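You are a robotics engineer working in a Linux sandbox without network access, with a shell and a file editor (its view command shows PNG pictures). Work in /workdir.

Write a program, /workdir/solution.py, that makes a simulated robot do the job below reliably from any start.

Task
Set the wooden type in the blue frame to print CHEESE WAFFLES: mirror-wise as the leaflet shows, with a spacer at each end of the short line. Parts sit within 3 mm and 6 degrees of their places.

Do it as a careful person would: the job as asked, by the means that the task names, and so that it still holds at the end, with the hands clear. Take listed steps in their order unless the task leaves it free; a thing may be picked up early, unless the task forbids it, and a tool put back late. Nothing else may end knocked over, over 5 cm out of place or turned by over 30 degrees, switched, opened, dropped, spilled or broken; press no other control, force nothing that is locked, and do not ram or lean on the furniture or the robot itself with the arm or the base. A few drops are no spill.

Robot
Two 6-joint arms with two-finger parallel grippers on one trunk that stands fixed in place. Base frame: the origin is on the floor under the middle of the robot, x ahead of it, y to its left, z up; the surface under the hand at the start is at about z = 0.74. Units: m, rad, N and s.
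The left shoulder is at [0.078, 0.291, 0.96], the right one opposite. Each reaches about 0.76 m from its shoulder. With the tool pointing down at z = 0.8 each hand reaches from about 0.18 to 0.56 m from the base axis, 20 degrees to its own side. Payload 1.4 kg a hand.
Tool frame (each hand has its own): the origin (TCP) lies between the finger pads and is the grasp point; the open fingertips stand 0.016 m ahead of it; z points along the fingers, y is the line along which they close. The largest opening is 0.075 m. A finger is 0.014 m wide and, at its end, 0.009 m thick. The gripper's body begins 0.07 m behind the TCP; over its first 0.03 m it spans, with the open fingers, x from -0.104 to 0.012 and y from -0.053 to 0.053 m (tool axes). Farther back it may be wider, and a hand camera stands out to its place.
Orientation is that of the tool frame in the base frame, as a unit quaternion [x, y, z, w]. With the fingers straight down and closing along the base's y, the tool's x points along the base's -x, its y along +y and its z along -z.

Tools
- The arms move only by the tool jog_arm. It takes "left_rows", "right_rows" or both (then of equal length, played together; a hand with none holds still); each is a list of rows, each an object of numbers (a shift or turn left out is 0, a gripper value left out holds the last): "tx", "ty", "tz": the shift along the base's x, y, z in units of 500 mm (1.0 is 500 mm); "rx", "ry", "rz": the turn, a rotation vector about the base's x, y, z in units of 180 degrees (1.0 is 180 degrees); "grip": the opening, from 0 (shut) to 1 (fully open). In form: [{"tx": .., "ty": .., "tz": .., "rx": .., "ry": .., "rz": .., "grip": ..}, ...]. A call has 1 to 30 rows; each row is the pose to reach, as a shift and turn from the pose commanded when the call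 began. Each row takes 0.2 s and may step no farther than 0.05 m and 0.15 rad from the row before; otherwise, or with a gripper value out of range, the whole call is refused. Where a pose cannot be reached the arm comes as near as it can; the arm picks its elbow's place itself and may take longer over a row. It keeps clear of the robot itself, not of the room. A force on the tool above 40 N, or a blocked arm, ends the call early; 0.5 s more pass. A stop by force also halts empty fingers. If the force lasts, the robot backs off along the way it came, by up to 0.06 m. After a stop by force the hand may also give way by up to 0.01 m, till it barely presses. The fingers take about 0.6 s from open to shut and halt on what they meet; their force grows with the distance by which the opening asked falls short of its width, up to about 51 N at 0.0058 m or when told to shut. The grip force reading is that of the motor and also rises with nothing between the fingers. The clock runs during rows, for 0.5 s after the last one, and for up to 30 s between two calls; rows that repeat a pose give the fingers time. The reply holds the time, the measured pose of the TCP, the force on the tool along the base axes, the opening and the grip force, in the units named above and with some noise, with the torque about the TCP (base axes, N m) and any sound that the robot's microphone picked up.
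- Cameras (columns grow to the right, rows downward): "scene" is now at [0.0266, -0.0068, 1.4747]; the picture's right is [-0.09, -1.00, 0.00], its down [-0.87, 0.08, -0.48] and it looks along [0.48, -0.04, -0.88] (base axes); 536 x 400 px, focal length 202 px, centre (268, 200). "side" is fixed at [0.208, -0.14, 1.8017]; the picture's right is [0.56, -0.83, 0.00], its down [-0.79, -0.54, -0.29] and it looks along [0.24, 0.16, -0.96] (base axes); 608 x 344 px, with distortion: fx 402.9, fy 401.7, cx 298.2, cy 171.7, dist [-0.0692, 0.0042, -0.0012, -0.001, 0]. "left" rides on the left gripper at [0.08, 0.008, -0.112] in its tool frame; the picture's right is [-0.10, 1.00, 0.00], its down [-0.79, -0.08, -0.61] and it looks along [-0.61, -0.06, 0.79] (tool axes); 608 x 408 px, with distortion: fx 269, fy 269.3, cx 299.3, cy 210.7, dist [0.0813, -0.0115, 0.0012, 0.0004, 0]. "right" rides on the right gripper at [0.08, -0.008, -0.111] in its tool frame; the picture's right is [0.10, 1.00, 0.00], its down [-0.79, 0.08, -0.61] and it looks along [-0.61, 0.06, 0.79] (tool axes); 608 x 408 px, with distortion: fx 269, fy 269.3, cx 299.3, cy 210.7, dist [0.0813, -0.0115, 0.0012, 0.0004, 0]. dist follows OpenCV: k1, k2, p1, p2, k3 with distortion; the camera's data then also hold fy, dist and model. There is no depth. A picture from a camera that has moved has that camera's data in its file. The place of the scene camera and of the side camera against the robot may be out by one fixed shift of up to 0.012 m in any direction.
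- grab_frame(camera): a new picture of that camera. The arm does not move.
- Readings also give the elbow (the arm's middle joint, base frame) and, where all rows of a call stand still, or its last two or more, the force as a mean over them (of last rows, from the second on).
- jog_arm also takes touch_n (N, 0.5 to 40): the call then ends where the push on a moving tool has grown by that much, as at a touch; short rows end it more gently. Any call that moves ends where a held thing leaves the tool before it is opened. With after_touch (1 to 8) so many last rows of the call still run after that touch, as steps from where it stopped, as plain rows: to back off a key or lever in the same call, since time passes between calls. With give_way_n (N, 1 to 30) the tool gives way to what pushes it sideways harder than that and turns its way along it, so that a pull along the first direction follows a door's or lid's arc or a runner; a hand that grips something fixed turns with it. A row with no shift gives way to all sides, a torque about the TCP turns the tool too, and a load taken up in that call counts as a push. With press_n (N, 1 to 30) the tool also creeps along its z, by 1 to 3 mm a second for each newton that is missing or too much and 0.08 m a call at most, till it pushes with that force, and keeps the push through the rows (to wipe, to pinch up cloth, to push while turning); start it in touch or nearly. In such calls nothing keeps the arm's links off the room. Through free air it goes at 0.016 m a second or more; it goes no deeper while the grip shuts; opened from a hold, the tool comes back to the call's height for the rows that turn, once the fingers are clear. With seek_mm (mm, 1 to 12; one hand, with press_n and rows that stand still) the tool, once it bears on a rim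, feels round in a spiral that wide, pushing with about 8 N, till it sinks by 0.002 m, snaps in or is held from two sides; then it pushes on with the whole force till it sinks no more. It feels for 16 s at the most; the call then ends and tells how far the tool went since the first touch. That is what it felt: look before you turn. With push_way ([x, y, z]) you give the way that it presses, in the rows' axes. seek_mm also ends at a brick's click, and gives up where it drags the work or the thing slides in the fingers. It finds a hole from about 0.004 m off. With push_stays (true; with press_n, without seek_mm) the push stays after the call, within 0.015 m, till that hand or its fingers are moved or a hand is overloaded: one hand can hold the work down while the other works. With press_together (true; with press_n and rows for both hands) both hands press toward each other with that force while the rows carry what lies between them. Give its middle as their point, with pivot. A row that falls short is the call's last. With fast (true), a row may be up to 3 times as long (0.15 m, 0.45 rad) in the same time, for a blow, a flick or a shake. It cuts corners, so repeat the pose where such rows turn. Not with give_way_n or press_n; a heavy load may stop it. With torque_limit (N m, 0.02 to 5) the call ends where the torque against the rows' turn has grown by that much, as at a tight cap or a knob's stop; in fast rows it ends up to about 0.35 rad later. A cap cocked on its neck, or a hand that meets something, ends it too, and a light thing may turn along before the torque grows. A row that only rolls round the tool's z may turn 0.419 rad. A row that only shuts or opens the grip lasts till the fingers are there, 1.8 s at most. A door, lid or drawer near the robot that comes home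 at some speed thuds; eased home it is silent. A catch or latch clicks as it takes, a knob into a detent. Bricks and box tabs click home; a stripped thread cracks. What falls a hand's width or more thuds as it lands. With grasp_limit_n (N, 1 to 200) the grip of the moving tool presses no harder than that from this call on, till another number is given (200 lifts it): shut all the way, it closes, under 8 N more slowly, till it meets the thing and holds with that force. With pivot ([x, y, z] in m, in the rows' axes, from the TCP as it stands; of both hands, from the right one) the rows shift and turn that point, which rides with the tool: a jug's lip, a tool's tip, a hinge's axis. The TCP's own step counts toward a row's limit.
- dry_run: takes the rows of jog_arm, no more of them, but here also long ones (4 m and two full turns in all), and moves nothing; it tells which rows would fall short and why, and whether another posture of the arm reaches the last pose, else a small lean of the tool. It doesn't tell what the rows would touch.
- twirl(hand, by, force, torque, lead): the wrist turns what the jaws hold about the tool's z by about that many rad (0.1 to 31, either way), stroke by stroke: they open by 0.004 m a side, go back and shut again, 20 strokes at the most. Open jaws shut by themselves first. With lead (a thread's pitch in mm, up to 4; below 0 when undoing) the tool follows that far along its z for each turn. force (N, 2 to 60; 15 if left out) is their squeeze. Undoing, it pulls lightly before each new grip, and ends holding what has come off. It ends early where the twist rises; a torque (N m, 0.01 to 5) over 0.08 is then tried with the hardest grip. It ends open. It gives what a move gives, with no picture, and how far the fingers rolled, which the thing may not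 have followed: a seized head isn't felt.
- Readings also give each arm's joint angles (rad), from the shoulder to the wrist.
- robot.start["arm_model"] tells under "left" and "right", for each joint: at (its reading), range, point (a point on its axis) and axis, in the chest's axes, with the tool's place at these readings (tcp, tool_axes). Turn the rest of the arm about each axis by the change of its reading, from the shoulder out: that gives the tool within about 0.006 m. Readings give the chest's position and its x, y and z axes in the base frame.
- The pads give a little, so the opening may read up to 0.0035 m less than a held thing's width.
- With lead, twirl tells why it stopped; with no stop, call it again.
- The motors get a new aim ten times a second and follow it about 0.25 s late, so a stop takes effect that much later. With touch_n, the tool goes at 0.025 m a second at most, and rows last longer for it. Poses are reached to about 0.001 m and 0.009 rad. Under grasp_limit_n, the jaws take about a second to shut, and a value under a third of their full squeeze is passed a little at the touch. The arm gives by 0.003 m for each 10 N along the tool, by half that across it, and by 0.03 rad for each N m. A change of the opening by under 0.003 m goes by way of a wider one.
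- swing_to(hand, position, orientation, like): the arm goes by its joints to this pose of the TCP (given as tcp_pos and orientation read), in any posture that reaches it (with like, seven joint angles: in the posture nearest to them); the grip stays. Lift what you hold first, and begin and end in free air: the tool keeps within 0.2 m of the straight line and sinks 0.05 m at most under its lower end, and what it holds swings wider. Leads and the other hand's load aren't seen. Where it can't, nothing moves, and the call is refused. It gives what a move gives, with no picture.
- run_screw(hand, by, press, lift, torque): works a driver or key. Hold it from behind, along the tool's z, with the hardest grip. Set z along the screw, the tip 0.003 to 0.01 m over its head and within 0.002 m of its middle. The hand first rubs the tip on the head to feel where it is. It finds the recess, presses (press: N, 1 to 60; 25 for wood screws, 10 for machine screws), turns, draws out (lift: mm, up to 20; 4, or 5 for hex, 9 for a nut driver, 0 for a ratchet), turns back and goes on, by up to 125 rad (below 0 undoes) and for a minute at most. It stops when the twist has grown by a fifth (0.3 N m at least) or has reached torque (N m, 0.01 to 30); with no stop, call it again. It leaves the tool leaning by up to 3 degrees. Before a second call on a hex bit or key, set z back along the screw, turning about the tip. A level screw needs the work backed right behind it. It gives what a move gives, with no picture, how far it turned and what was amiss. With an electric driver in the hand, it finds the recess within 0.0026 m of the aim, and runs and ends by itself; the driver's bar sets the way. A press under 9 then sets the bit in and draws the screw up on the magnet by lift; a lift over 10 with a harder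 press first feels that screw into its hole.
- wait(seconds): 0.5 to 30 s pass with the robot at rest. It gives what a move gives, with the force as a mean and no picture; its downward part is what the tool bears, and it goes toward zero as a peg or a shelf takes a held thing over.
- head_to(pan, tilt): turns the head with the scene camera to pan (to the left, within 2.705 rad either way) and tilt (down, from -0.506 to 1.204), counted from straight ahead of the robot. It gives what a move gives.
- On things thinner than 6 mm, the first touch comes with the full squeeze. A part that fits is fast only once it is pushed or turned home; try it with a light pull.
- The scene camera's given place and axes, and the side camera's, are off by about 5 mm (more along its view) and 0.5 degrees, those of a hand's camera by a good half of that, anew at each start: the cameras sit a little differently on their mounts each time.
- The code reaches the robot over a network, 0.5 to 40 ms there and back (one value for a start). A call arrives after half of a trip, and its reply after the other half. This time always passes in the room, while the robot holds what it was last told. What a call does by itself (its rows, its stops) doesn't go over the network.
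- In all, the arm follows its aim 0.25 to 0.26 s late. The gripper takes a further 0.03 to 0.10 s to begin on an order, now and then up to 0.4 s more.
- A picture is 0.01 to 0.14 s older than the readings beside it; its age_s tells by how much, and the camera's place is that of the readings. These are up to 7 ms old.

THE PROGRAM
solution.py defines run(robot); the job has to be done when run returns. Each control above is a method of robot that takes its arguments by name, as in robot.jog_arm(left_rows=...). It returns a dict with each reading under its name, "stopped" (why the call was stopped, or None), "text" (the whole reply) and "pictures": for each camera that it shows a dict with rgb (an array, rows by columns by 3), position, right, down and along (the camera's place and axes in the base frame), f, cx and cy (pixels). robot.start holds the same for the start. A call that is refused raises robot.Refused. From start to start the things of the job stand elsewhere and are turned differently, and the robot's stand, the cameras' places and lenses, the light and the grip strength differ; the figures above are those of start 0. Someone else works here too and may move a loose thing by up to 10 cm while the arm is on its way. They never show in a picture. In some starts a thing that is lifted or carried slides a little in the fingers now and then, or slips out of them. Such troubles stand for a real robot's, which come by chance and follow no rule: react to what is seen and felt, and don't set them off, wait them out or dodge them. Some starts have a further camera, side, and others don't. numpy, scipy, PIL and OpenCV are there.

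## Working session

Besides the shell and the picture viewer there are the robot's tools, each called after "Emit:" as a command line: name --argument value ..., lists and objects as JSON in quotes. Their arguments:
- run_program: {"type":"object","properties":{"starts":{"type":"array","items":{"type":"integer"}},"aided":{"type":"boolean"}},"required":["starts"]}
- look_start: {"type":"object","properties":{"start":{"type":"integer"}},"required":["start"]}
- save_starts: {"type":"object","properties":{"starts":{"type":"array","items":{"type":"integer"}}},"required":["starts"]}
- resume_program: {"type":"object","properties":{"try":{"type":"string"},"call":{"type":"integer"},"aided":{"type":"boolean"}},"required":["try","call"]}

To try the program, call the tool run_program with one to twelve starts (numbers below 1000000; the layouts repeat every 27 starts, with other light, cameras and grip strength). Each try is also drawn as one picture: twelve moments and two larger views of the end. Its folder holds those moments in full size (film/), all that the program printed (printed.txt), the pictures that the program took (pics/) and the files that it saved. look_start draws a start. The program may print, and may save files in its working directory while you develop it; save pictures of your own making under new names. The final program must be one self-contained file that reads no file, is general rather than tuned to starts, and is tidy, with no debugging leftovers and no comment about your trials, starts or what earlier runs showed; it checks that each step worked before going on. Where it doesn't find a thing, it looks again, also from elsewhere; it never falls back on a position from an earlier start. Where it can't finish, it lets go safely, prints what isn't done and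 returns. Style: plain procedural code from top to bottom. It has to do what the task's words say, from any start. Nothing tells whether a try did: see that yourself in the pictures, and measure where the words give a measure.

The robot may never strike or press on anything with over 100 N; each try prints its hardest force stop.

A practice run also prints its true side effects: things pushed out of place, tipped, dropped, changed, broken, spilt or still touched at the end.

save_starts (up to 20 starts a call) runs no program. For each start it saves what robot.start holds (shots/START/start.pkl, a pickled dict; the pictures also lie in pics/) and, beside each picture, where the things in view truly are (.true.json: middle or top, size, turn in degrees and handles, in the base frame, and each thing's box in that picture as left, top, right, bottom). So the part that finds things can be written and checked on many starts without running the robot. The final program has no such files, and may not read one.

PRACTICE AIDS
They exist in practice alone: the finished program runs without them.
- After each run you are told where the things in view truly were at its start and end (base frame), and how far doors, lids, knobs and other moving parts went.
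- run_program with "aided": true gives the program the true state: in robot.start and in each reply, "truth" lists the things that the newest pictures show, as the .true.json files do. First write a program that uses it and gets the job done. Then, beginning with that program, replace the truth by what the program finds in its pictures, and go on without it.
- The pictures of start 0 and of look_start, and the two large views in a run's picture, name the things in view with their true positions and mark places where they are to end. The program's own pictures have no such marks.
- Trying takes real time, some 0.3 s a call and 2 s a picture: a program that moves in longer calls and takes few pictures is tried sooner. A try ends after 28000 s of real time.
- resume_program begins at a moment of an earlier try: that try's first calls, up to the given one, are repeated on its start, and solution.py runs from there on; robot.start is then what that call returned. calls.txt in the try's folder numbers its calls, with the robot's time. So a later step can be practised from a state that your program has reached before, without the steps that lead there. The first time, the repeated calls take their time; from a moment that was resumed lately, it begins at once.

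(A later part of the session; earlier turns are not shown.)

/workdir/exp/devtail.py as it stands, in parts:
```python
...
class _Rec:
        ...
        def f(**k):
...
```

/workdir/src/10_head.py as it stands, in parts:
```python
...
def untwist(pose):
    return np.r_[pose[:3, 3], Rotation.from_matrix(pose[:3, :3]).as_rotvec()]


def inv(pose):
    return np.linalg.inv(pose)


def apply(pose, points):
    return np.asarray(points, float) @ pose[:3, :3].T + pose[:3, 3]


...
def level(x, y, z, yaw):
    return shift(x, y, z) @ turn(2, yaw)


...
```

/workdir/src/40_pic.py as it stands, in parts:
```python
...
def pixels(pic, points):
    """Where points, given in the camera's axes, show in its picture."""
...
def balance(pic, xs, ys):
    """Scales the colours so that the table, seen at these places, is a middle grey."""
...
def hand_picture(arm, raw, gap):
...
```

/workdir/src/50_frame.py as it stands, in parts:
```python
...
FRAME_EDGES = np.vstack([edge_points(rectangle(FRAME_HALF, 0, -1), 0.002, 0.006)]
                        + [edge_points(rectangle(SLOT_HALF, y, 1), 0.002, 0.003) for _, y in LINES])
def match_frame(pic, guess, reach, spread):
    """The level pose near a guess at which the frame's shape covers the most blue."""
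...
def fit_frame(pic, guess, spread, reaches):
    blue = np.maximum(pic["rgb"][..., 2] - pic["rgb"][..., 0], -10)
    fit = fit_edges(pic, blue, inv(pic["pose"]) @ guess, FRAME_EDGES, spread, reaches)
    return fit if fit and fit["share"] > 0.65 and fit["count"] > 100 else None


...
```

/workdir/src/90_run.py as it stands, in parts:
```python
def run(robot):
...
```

Emit:
run_program --starts '[10,15,5,22]' --aided true

```text
start 10: the program ran to its end; ended at 96 s after 66 calls; force stops 0; side effects: none; picture: runs/008_start10/film.png
truly, at the start (base frame, m): type frame middle [0.447, -0.088, 0.751], turned -97.0 degrees; letter c block middle [0.591, -0.493, 0.752], turned 120.0 degrees; letter h block middle [0.359, -0.466, 0.752], turned 157.0 degrees; letter e block middle [0.549, -0.181, 0.752], turned -177.0 degrees; letter e block middle [0.559, -0.027, 0.752], turned 170.0 degrees; letter s block middle [0.445, -0.372, 0.757], turned 143.0 degrees; letter e block middle [0.407, 0.274, 0.752], turned 160.0 degrees; letter w block middle [0.702, 0.024, 0.752], turned 118.0 degrees; letter a block middle [0.621, 0.098, 0.752], turned -68.0 degrees; letter f block middle [0.591, -0.25, 0.752], turned -30.0 degrees; letter f block middle [0.34, 0.011, 0.752], turned 149.0 degrees; letter l block middle [0.434, -0.285, 0.757], turned 134.0 degrees; letter e block middle [0.416, 0.147, 0.757], turned -163.0 degrees; letter s block middle [0.586, -0.1, 0.752], turned 114.0 degrees; metal spacer middle [0.331, -0.153, 0.75], turned 77.0 degrees; metal spacer middle [0.469, 0.133, 0.755], turned -5.0 degrees
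truly, at the end (base frame, m): type frame middle [0.447, -0.088, 0.751], turned -97.0 degrees; letter c block middle [0.591, -0.493, 0.752], turned 120.0 degrees; letter h block middle [0.359, -0.466, 0.752], turned 157.0 degrees; letter e block middle [0.549, -0.181, 0.752], turned -177.0 degrees; letter e block middle [0.559, -0.027, 0.752], turned 170.0 degrees; letter s block middle [0.445, -0.372, 0.757], turned 143.0 degrees; letter e block middle [0.407, 0.274, 0.752], turned 160.0 degrees; letter w block middle [0.702, 0.024, 0.752], turned 118.0 degrees; letter a block middle [0.621, 0.098, 0.752], turned -68.0 degrees; letter f block middle [0.591, -0.25, 0.752], turned -30.0 degrees; letter f block middle [0.34, 0.011, 0.752], turned 149.0 degrees; letter l block middle [0.434, -0.285, 0.757], turned 134.0 degrees; letter e block middle [0.416, 0.147, 0.757], turned -163.0 degrees; letter s block middle [0.586, -0.1, 0.752], turned 114.0 degrees; metal spacer middle [0.331, -0.153, 0.75], turned 77.0 degrees; metal spacer middle [0.469, 0.133, 0.755], turned -5.0 degrees
[4 4s] leaflet 0.9396
[33 46s] calibrated 14 [0.7 0.9 1.5 1.6 0.8 1.2 1.  1.4 1.6 0.7 0.8 1.1 0.6 3.2] [ 0.4472 -0.0864  0.762 ] [array([ -4.2,   3.7,   9.9,   8. , -35.3, -28.4]), array([ 17.8,   1.8,   3.7,  -1.6,  27.9, -46.3])]
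[35 54s] survey right [ 0.6066 -0.4565  0.9346]
[37 56s] survey right [ 0.5452 -0.4186  0.9346]
[39 60s] survey right [ 0.5203 -0.0548  0.9456]
[41 63s] survey right [ 0.39   -0.3583  0.9424]
[43 65s] survey right [ 0.3504 -0.509   0.8956]
[45 68s] survey right [ 0.3507 -0.1714  0.9416]
[47 70s] survey right [ 0.4293 -0.2314  0.9316]
[49 72s] survey right [ 0.4944 -0.3508  0.9416]
[51 74s] survey right [ 0.4566 -0.113   0.9416]
[54 81s] survey left [0.4399 0.0629 0.9511]
[56 84s] survey left [0.6049 0.1456 0.9392]
[58 87s] survey left [0.3722 0.1799 0.942 ]
[60 90s] survey left [0.5193 0.2657 0.9348]
[62 92s] survey left [0.5271 0.0799 0.9628]
[64 94s] survey left [0.5051 0.2996 0.9305]
[66 96s] survey left [0.4962 0.201  0.9305]
[66 96s] cpu 8.9662

start 15: the program ran to its end; ended at 75 s after 52 calls; force stops 0; side effects: none; picture: runs/008_start15/film.png
truly, at the start (base frame, m): type frame middle [0.511, -0.112, 0.751], turned -93.0 degrees; letter c block middle [0.48, -0.244, 0.752], turned 20.0 degrees; letter h block middle [0.586, -0.255, 0.752], turned -39.0 degrees; letter e block middle [0.451, 0.137, 0.757], turned -177.0 degrees; letter e block middle [0.461, -0.317, 0.757], turned 32.0 degrees; letter s block middle [0.662, -0.081, 0.752], turned -45.0 degrees; letter e block middle [0.669, -0.16, 0.752], turned 169.0 degrees; letter w block middle [0.491, 0.083, 0.757], turned -66.0 degrees; letter a block middle [0.436, 0.053, 0.757], turned 4.0 degrees; letter f block middle [0.609, -0.158, 0.752], turned -93.0 degrees; letter f block middle [0.376, -0.044, 0.752], turned -154.0 degrees; letter l block middle [0.45, -0.39, 0.757], turned 114.0 degrees; letter e block middle [0.45, 0.228, 0.752], turned 61.0 degrees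; letter s block middle [0.709, -0.484, 0.752], turned 176.0 degrees; metal spacer middle [0.403, -0.243, 0.75], turned -107.0 degrees; metal spacer middle [0.55, 0.24, 0.75], turned -83.0 degrees
truly, at the end (base frame, m): type frame middle [0.511, -0.112, 0.751], turned -93.0 degrees; letter c block middle [0.48, -0.244, 0.752], turned 20.0 degrees; letter h block middle [0.586, -0.255, 0.752], turned -39.0 degrees; letter e block middle [0.451, 0.137, 0.757], turned -177.0 degrees; letter e block middle [0.461, -0.317, 0.757], turned 32.0 degrees; letter s block middle [0.662, -0.081, 0.752], turned -45.0 degrees; letter e block middle [0.669, -0.16, 0.752], turned 169.0 degrees; letter w block middle [0.491, 0.083, 0.757], turned -66.0 degrees; letter a block middle [0.436, 0.053, 0.757], turned 4.0 degrees; letter f block middle [0.609, -0.158, 0.752], turned -93.0 degrees; letter f block middle [0.376, -0.044, 0.752], turned -154.0 degrees; letter l block middle [0.45, -0.39, 0.757], turned 114.0 degrees; letter e block middle [0.45, 0.228, 0.752], turned 61.0 degrees; letter s block middle [0.709, -0.484, 0.752], turned 176.0 degrees; metal spacer middle [0.403, -0.243, 0.75], turned -107.0 degrees; metal spacer middle [0.55, 0.24, 0.75], turned -83.0 degrees
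[4 4s] leaflet 0.9757
[15 24s] survey right [ 0.6374 -0.2574  0.9359]
[17 26s] survey right [ 0.5688 -0.4356  0.9359]
[19 28s] survey right [ 0.4815 -0.5027  0.932 ]
[21 32s] survey right [ 0.5243 -0.099   0.9633]
[23 34s] survey right [ 0.5557 -0.2478  0.9359]
[25 36s] survey right [ 0.3907 -0.3818  0.9433]
[27 40s] survey right [ 0.4802 -0.0978  0.932 ]
[29 41s] survey right [ 0.5128 -0.1796  0.932 ]
[31 44s] survey right [ 0.5903 -0.4641  0.941 ]
[33 46s] survey right [ 0.6347 -0.3058  0.941 ]
[36 54s] survey left [0.6036 0.1633 0.941 ]
[38 58s] survey left [0.3911 0.2604 0.9433]
[40 61s] survey left [0.5817 0.2115 0.9473]
[42 63s] survey left [0.5451 0.0799 0.9633]
[44 65s] survey left [0.6064 0.2903 0.9633]
[46 68s] survey left [0.4346 0.0708 0.9359]
[48 70s] survey left [0.5391 0.2928 0.9359]
[50 72s] survey left [0.5344 0.1706 0.9359]
[52 74s] survey left [0.6167 0.2397 0.9359]
[52 74s] cpu 3.8602

start 5: the program ran to its end; ended at 103 s after 74 calls; force stops 0; side effects: none; picture: runs/008_start5/film.png
truly, at the start (base frame, m): type frame middle [0.317, 0.001, 0.751], turned -55.0 degrees; letter c block middle [0.497, -0.07, 0.752], turned 66.0 degrees; letter h block middle [0.505, -0.156, 0.752], turned 1.0 degrees; letter e block middle [0.494, 0.088, 0.752], turned -8.0 degrees; letter e block middle [0.217, -0.256, 0.752], turned -97.0 degrees; letter s block middle [0.314, -0.261, 0.757], turned -168.0 degrees; letter e block middle [0.469, 0.029, 0.752], turned -174.0 degrees; letter w block middle [0.212, 0.205, 0.752], turned 10.0 degrees; letter a block middle [0.477, 0.216, 0.752], turned 85.0 degrees; letter f block middle [0.401, -0.262, 0.757], turned -142.0 degrees; letter f block middle [0.356, 0.389, 0.752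], turned -66.0 degrees; letter l block middle [0.353, -0.175, 0.757], turned -68.0 degrees; letter e block middle [0.248, 0.364, 0.752], turned 157.0 degrees; letter s block middle [0.523, -0.289, 0.752], turned -152.0 degrees; metal spacer middle [0.279, -0.19, 0.755], turned 35.0 degrees; metal spacer middle [0.512, 0.361, 0.75], turned 129.0 degrees
truly, at the end (base frame, m): type frame middle [0.317, 0.001, 0.751], turned -55.0 degrees; letter c block middle [0.497, -0.07, 0.752], turned 66.0 degrees; letter h block middle [0.505, -0.156, 0.752], turned 1.0 degrees; letter e block middle [0.494, 0.088, 0.752], turned -8.0 degrees; letter e block middle [0.217, -0.256, 0.752], turned -97.0 degrees; letter s block middle [0.314, -0.261, 0.757], turned -168.0 degrees; letter e block middle [0.469, 0.029, 0.752], turned -174.0 degrees; letter w block middle [0.212, 0.205, 0.752], turned 10.0 degrees; letter a block middle [0.477, 0.216, 0.752], turned 85.0 degrees; letter f block middle [0.401, -0.262, 0.757], turned -142.0 degrees; letter f block middle [0.356, 0.389, 0.752], turned -66.0 degrees; letter l block middle [0.353, -0.175, 0.757], turned -68.0 degrees; letter e block middle [0.248, 0.364, 0.752], turned 157.0 degrees; letter s block middle [0.523, -0.289, 0.752], turned -152.0 degrees; metal spacer middle [0.279, -0.19, 0.755], turned 35.0 degrees; metal spacer middle [0.512, 0.361, 0.75], turned 129.0 degrees
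[4 4s] leaflet 0.9044
[37 50s] calibrated 16 [0.8 1.  0.8 1.2 0.5 1.3 0.9 0.8 1.  2.8 0.7 2.1 1.1 1.4 1.  1.1] [ 0.3227 -0.0015  0.762 ] [array([-23.4,   0.2,   7.9, -29.9, -53.2, -51.7]), array([  2.3,  -4.1,  10.9, -14. ,  30.5, -12.9])]
[39 60s] survey right [ 0.5039 -0.4155  0.9389]
[41 62s] survey right [ 0.4058 -0.3402  0.9351]
[43 65s] survey right [ 0.4179 -0.0947  0.9499]
[45 67s] survey right [ 0.3364 -0.1477  0.9389]
[47 69s] survey right [ 0.4622 -0.2473  0.9614]
[49 71s] survey right [ 0.2877 -0.2537  0.9499]
[51 73s] survey right [ 0.2218 -0.2336  0.9499]
[53 76s] survey right [ 0.4729 -0.1387  0.9351]
[56 83s] survey left [0.3977 0.3223 0.9429]
[58 85s] survey left [0.3369 0.1369 0.9316]
[60 87s] survey left [0.4067 0.3356 0.9396]
[62 89s] survey left [0.341  0.3693 0.9396]
[64 92s] survey left [0.3678 0.1422 0.9429]
[66 93s] survey left [0.2882 0.0807 0.9429]
[68 96s] survey left [0.4194 0.2841 0.9316]
[70 98s] survey left [0.3604 0.184  0.9481]
[72 100s] survey left [0.3123 0.3416 0.9316]
[74 103s] survey left [0.547  0.4175 0.9366]
[74 103s] cpu 11.0177

start 22: the program ran to its end; ended at 102 s after 66 calls; force stops 0; side effects: none; picture: runs/008_start22/film.png
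truly, at the start (base frame, m): type frame middle [0.503, -0.127, 0.751], turned -66.0 degrees; letter c block middle [0.485, -0.487, 0.752], turned -174.0 degrees; letter h block middle [0.658, -0.317, 0.752], turned -159.0 degrees; letter e block middle [0.37, -0.016, 0.752], turned -114.0 degrees; letter e block middle [0.424, -0.511, 0.752], turned -120.0 degrees; letter s block middle [0.537, -0.365, 0.757], turned -20.0 degrees; letter e block middle [0.533, 0.288, 0.752], turned -126.0 degrees; letter w block middle [0.655, -0.118, 0.752], turned -43.0 degrees; letter a block middle [0.627, -0.024, 0.752], turned 82.0 degrees; letter f block middle [0.371, -0.308, 0.752], turned -38.0 degrees; letter f block middle [0.499, 0.339, 0.752], turned 137.0 degrees; letter l block middle [0.63, -0.186, 0.752], turned 20.0 degrees; letter e block middle [0.363, 0.162, 0.752], turned 157.0 degrees; letter s block middle [0.45, -0.392, 0.757], turned 81.0 degrees; metal spacer middle [0.495, -0.312, 0.755], turned 61.0 degrees; metal spacer middle [0.665, 0.25, 0.75], turned 3.0 degrees
truly, at the end (base frame, m): type frame middle [0.503, -0.127, 0.751], turned -66.0 degrees; letter c block middle [0.485, -0.487, 0.752], turned -174.0 degrees; letter h block middle [0.658, -0.317, 0.752], turned -159.0 degrees; letter e block middle [0.37, -0.016, 0.752], turned -114.0 degrees; letter e block middle [0.424, -0.511, 0.752], turned -120.0 degrees; letter s block middle [0.537, -0.365, 0.757], turned -20.0 degrees; letter e block middle [0.533, 0.288, 0.752], turned -126.0 degrees; letter w block middle [0.655, -0.118, 0.752], turned -43.0 degrees; letter a block middle [0.627, -0.024, 0.752], turned 82.0 degrees; letter f block middle [0.371, -0.308, 0.752], turned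 -38.0 degrees; letter f block middle [0.499, 0.339, 0.752], turned 137.0 degrees; letter l block middle [0.63, -0.186, 0.752], turned 20.0 degrees; letter e block middle [0.363, 0.162, 0.752], turned 157.0 degrees; letter s block middle [0.45, -0.392, 0.757], turned 81.0 degrees; metal spacer middle [0.495, -0.312, 0.755], turned 61.0 degrees; metal spacer middle [0.665, 0.25, 0.75], turned 3.0 degrees
[4 4s] leaflet 0.9615
[29 42s] calibrated 12 [6.1 4.6 3.6 7.  1.2 1.  1.6 0.5 0.6 1.  1.  1. ] [ 0.4972 -0.1036  0.762 ] [array([  7.6,  18.4, -22.2,  63.8, -30.9, -10.5]), array([ 60.1,  -7.2,  14.5, -14.3,  29.7,  54.8])]
[31 50s] survey right [ 0.6352 -0.3631  0.9391]
[33 53s] survey right [ 0.5653 -0.1143  0.9391]
[35 56s] survey right [ 0.5588 -0.3976  0.9391]
[37 58s] survey right [ 0.4652 -0.1358  0.9391]
[39 61s] survey right [ 0.492  -0.4611  0.9356]
[41 64s] survey right [ 0.4918 -0.2387  0.9356]
[43 66s] survey right [ 0.4184 -0.5042  0.9356]
[45 70s] survey right [ 0.5632 -0.1922  0.9391]
[47 75s] survey right [ 0.4682 -0.1001  0.9356]
[49 78s] survey right [ 0.6161 -0.4112  0.9445]
[52 86s] survey left [ 0.5266 -0.0073  0.967 ]
[54 88s] survey left [0.4589 0.141  0.9519]
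[56 90s] survey left [0.3596 0.1934 0.9642]
[58 94s] survey left [0.5637 0.2326 0.9384]
[60 96s] survey left [0.4983 0.1184 0.9438]
[62 98s] survey left [0.626  0.1533 0.9384]
[64 100s] survey left [0.596  0.2438 0.9491]
[66 102s] survey left [0.6329 0.3334 0.9491]
[66 102s] cpu 9.345
```

```bash
cd /workdir/exp; cat > dv.py <<'E'
import pickle,glob,sys,os,json,time
import numpy as np
np.set_printoptions(precision=2,suppress=True,linewidth=220,legacy='1.25')
def note(*a): pass
def keep(*a,**k): pass
exec(''.join(open(f).read() for f in sorted(glob.glob('/workdir/src/[0-9]*.py'))))
TRUTH=pickle.load(open('/workdir/exp/truth.pkl','rb'))
def load(run):
    D=pickle.load(open(f'/workdir/runs/{run}/log.pkl','rb')); D['run']=run; D['start_no']=int(run.split('start')[1])
    D['files']=sorted(f for f in glob.glob(f'/workdir/runs/{run}/pics/*.png') if not os.path.basename(f).startswith('000'))
    calls=[i+1 for i,e in enumerate(D['log']) if e[0]=='grab_frame']; D['file']=dict(zip(calls,D['files']))
    D['looks']=[k for k in D['kept'] if k['tag']=='look']; return D
def rawpic(D,call):
    p=list(D['log'][call-1][2]['pictures'].values())[0]; return dict(p,rgb=cv2.imread(D['file'][call])[...,::-1].copy())
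def getpic(D,k):
    arm=k['arm']; pic=hand_picture(arm,rawpic(D,k['call']),arm['gap']); x,y=k['job']['frame'][:2,3]
    balance(pic, x + np.arange(-0.12, 0.24, 0.005), y + np.arange(-0.48, 0.48, 0.005)); return pic
def truth(D):
    return [('_' if 'spacer' in t['name'] else t['name'][7].upper(),level(*t['centre'][:2],.745 if t['centre'][2]>.7535 else .74,np.radians(t['yaw']))) for t in TRUTH[D['start_no']%27] if 'frame' not in t['name']]
def u8(a): return np.clip(a,0,255).astype(np.uint8)
def sheet(tiles,n,name='a',scale=1):
    tiles=[u8(t) for t in tiles]; tiles+=[0*tiles[0]]*(-len(tiles)%n)
    im=np.vstack([np.hstack(tiles[i:i+n]) for i in range(0,len(tiles),n)])
    cv2.imwrite(f'/workdir/view/{name}.png',cv2.resize(im,None,fx=scale,fy=scale,interpolation=cv2.INTER_AREA if scale<1 else cv2.INTER_CUBIC)[...,::-1])
E
ls ../runs/008_start22/pics | sed -n '7,14p' | tr '\n' ' '; cat > t1.py <<'E'
from dv import *
D=load('008_start22'); tiles=[]
for k in D['looks'][:6]:
    pic=getpic(D,k); s,g=match_frame(pic,k['job']['frame'],.12,.3); f=fit_frame(pic,g,[.03]*3+[.1]*3,(14,9,6,4,3,3))
    im=u8(pic['rgb']*(.6+.4*pic['free'][...,None])).copy()
    if f:
        print(k['arm']['name'],round(s,2),f['share'],f['count'],k['arm']['motors'],untwist(inv(k['job']['frame'])@pic['pose']@f['pose'])*1e3)
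        for u in pixels(pic,apply(f['pose'],FRAME_EDGES[::3,:3])): cv2.circle(im,tuple(u.round().astype(int)),0,(255,0,0))
    tiles.append(im)
sheet(tiles,3,scale=.8)
E
python3 t1.py
```

```text
000_side.json 000_side.png 004_scene.json 004_scene.png 006_left.json 006_left.png 009_left.json 009_left.png left 0.64 0.9100877192982456 417 [-0.76  0.65  1.02  1.08  0.01  0.01] [  4.74   0.67  11.06 -32.25 -75.49 -14.69]
left 0.62 0.8925438596491229 408 [-0.5   0.93  0.71  1.22  0.47  1.  ] [  3.19   6.59   9.04  26.78 -66.68  13.23]
left 0.64 0.8135964912280702 413 [-0.67  0.79  1.07  0.83  0.22  0.45] [  5.34   0.74   9.74  -5.27 -82.35  -4.01]
left 0.49 0.9978070175438597 455 [-0.95  0.88  0.7   1.24 -0.32 -0.77] [ 14.48  -6.57   7.7  -23.36 -39.09  -5.8 ]
right 0.75 0.9449339207048458 433 [ 0.39  0.82  0.84  1.39 -0.02  0.  ] [ 9.23  3.83  4.03 -3.6  10.08 27.13]
right 0.71 0.96 343 [ 0.36  0.88  0.92  1.39 -0.2  -1.73] [ 3.76  9.56  3.71 14.67 36.57 20.25]
```

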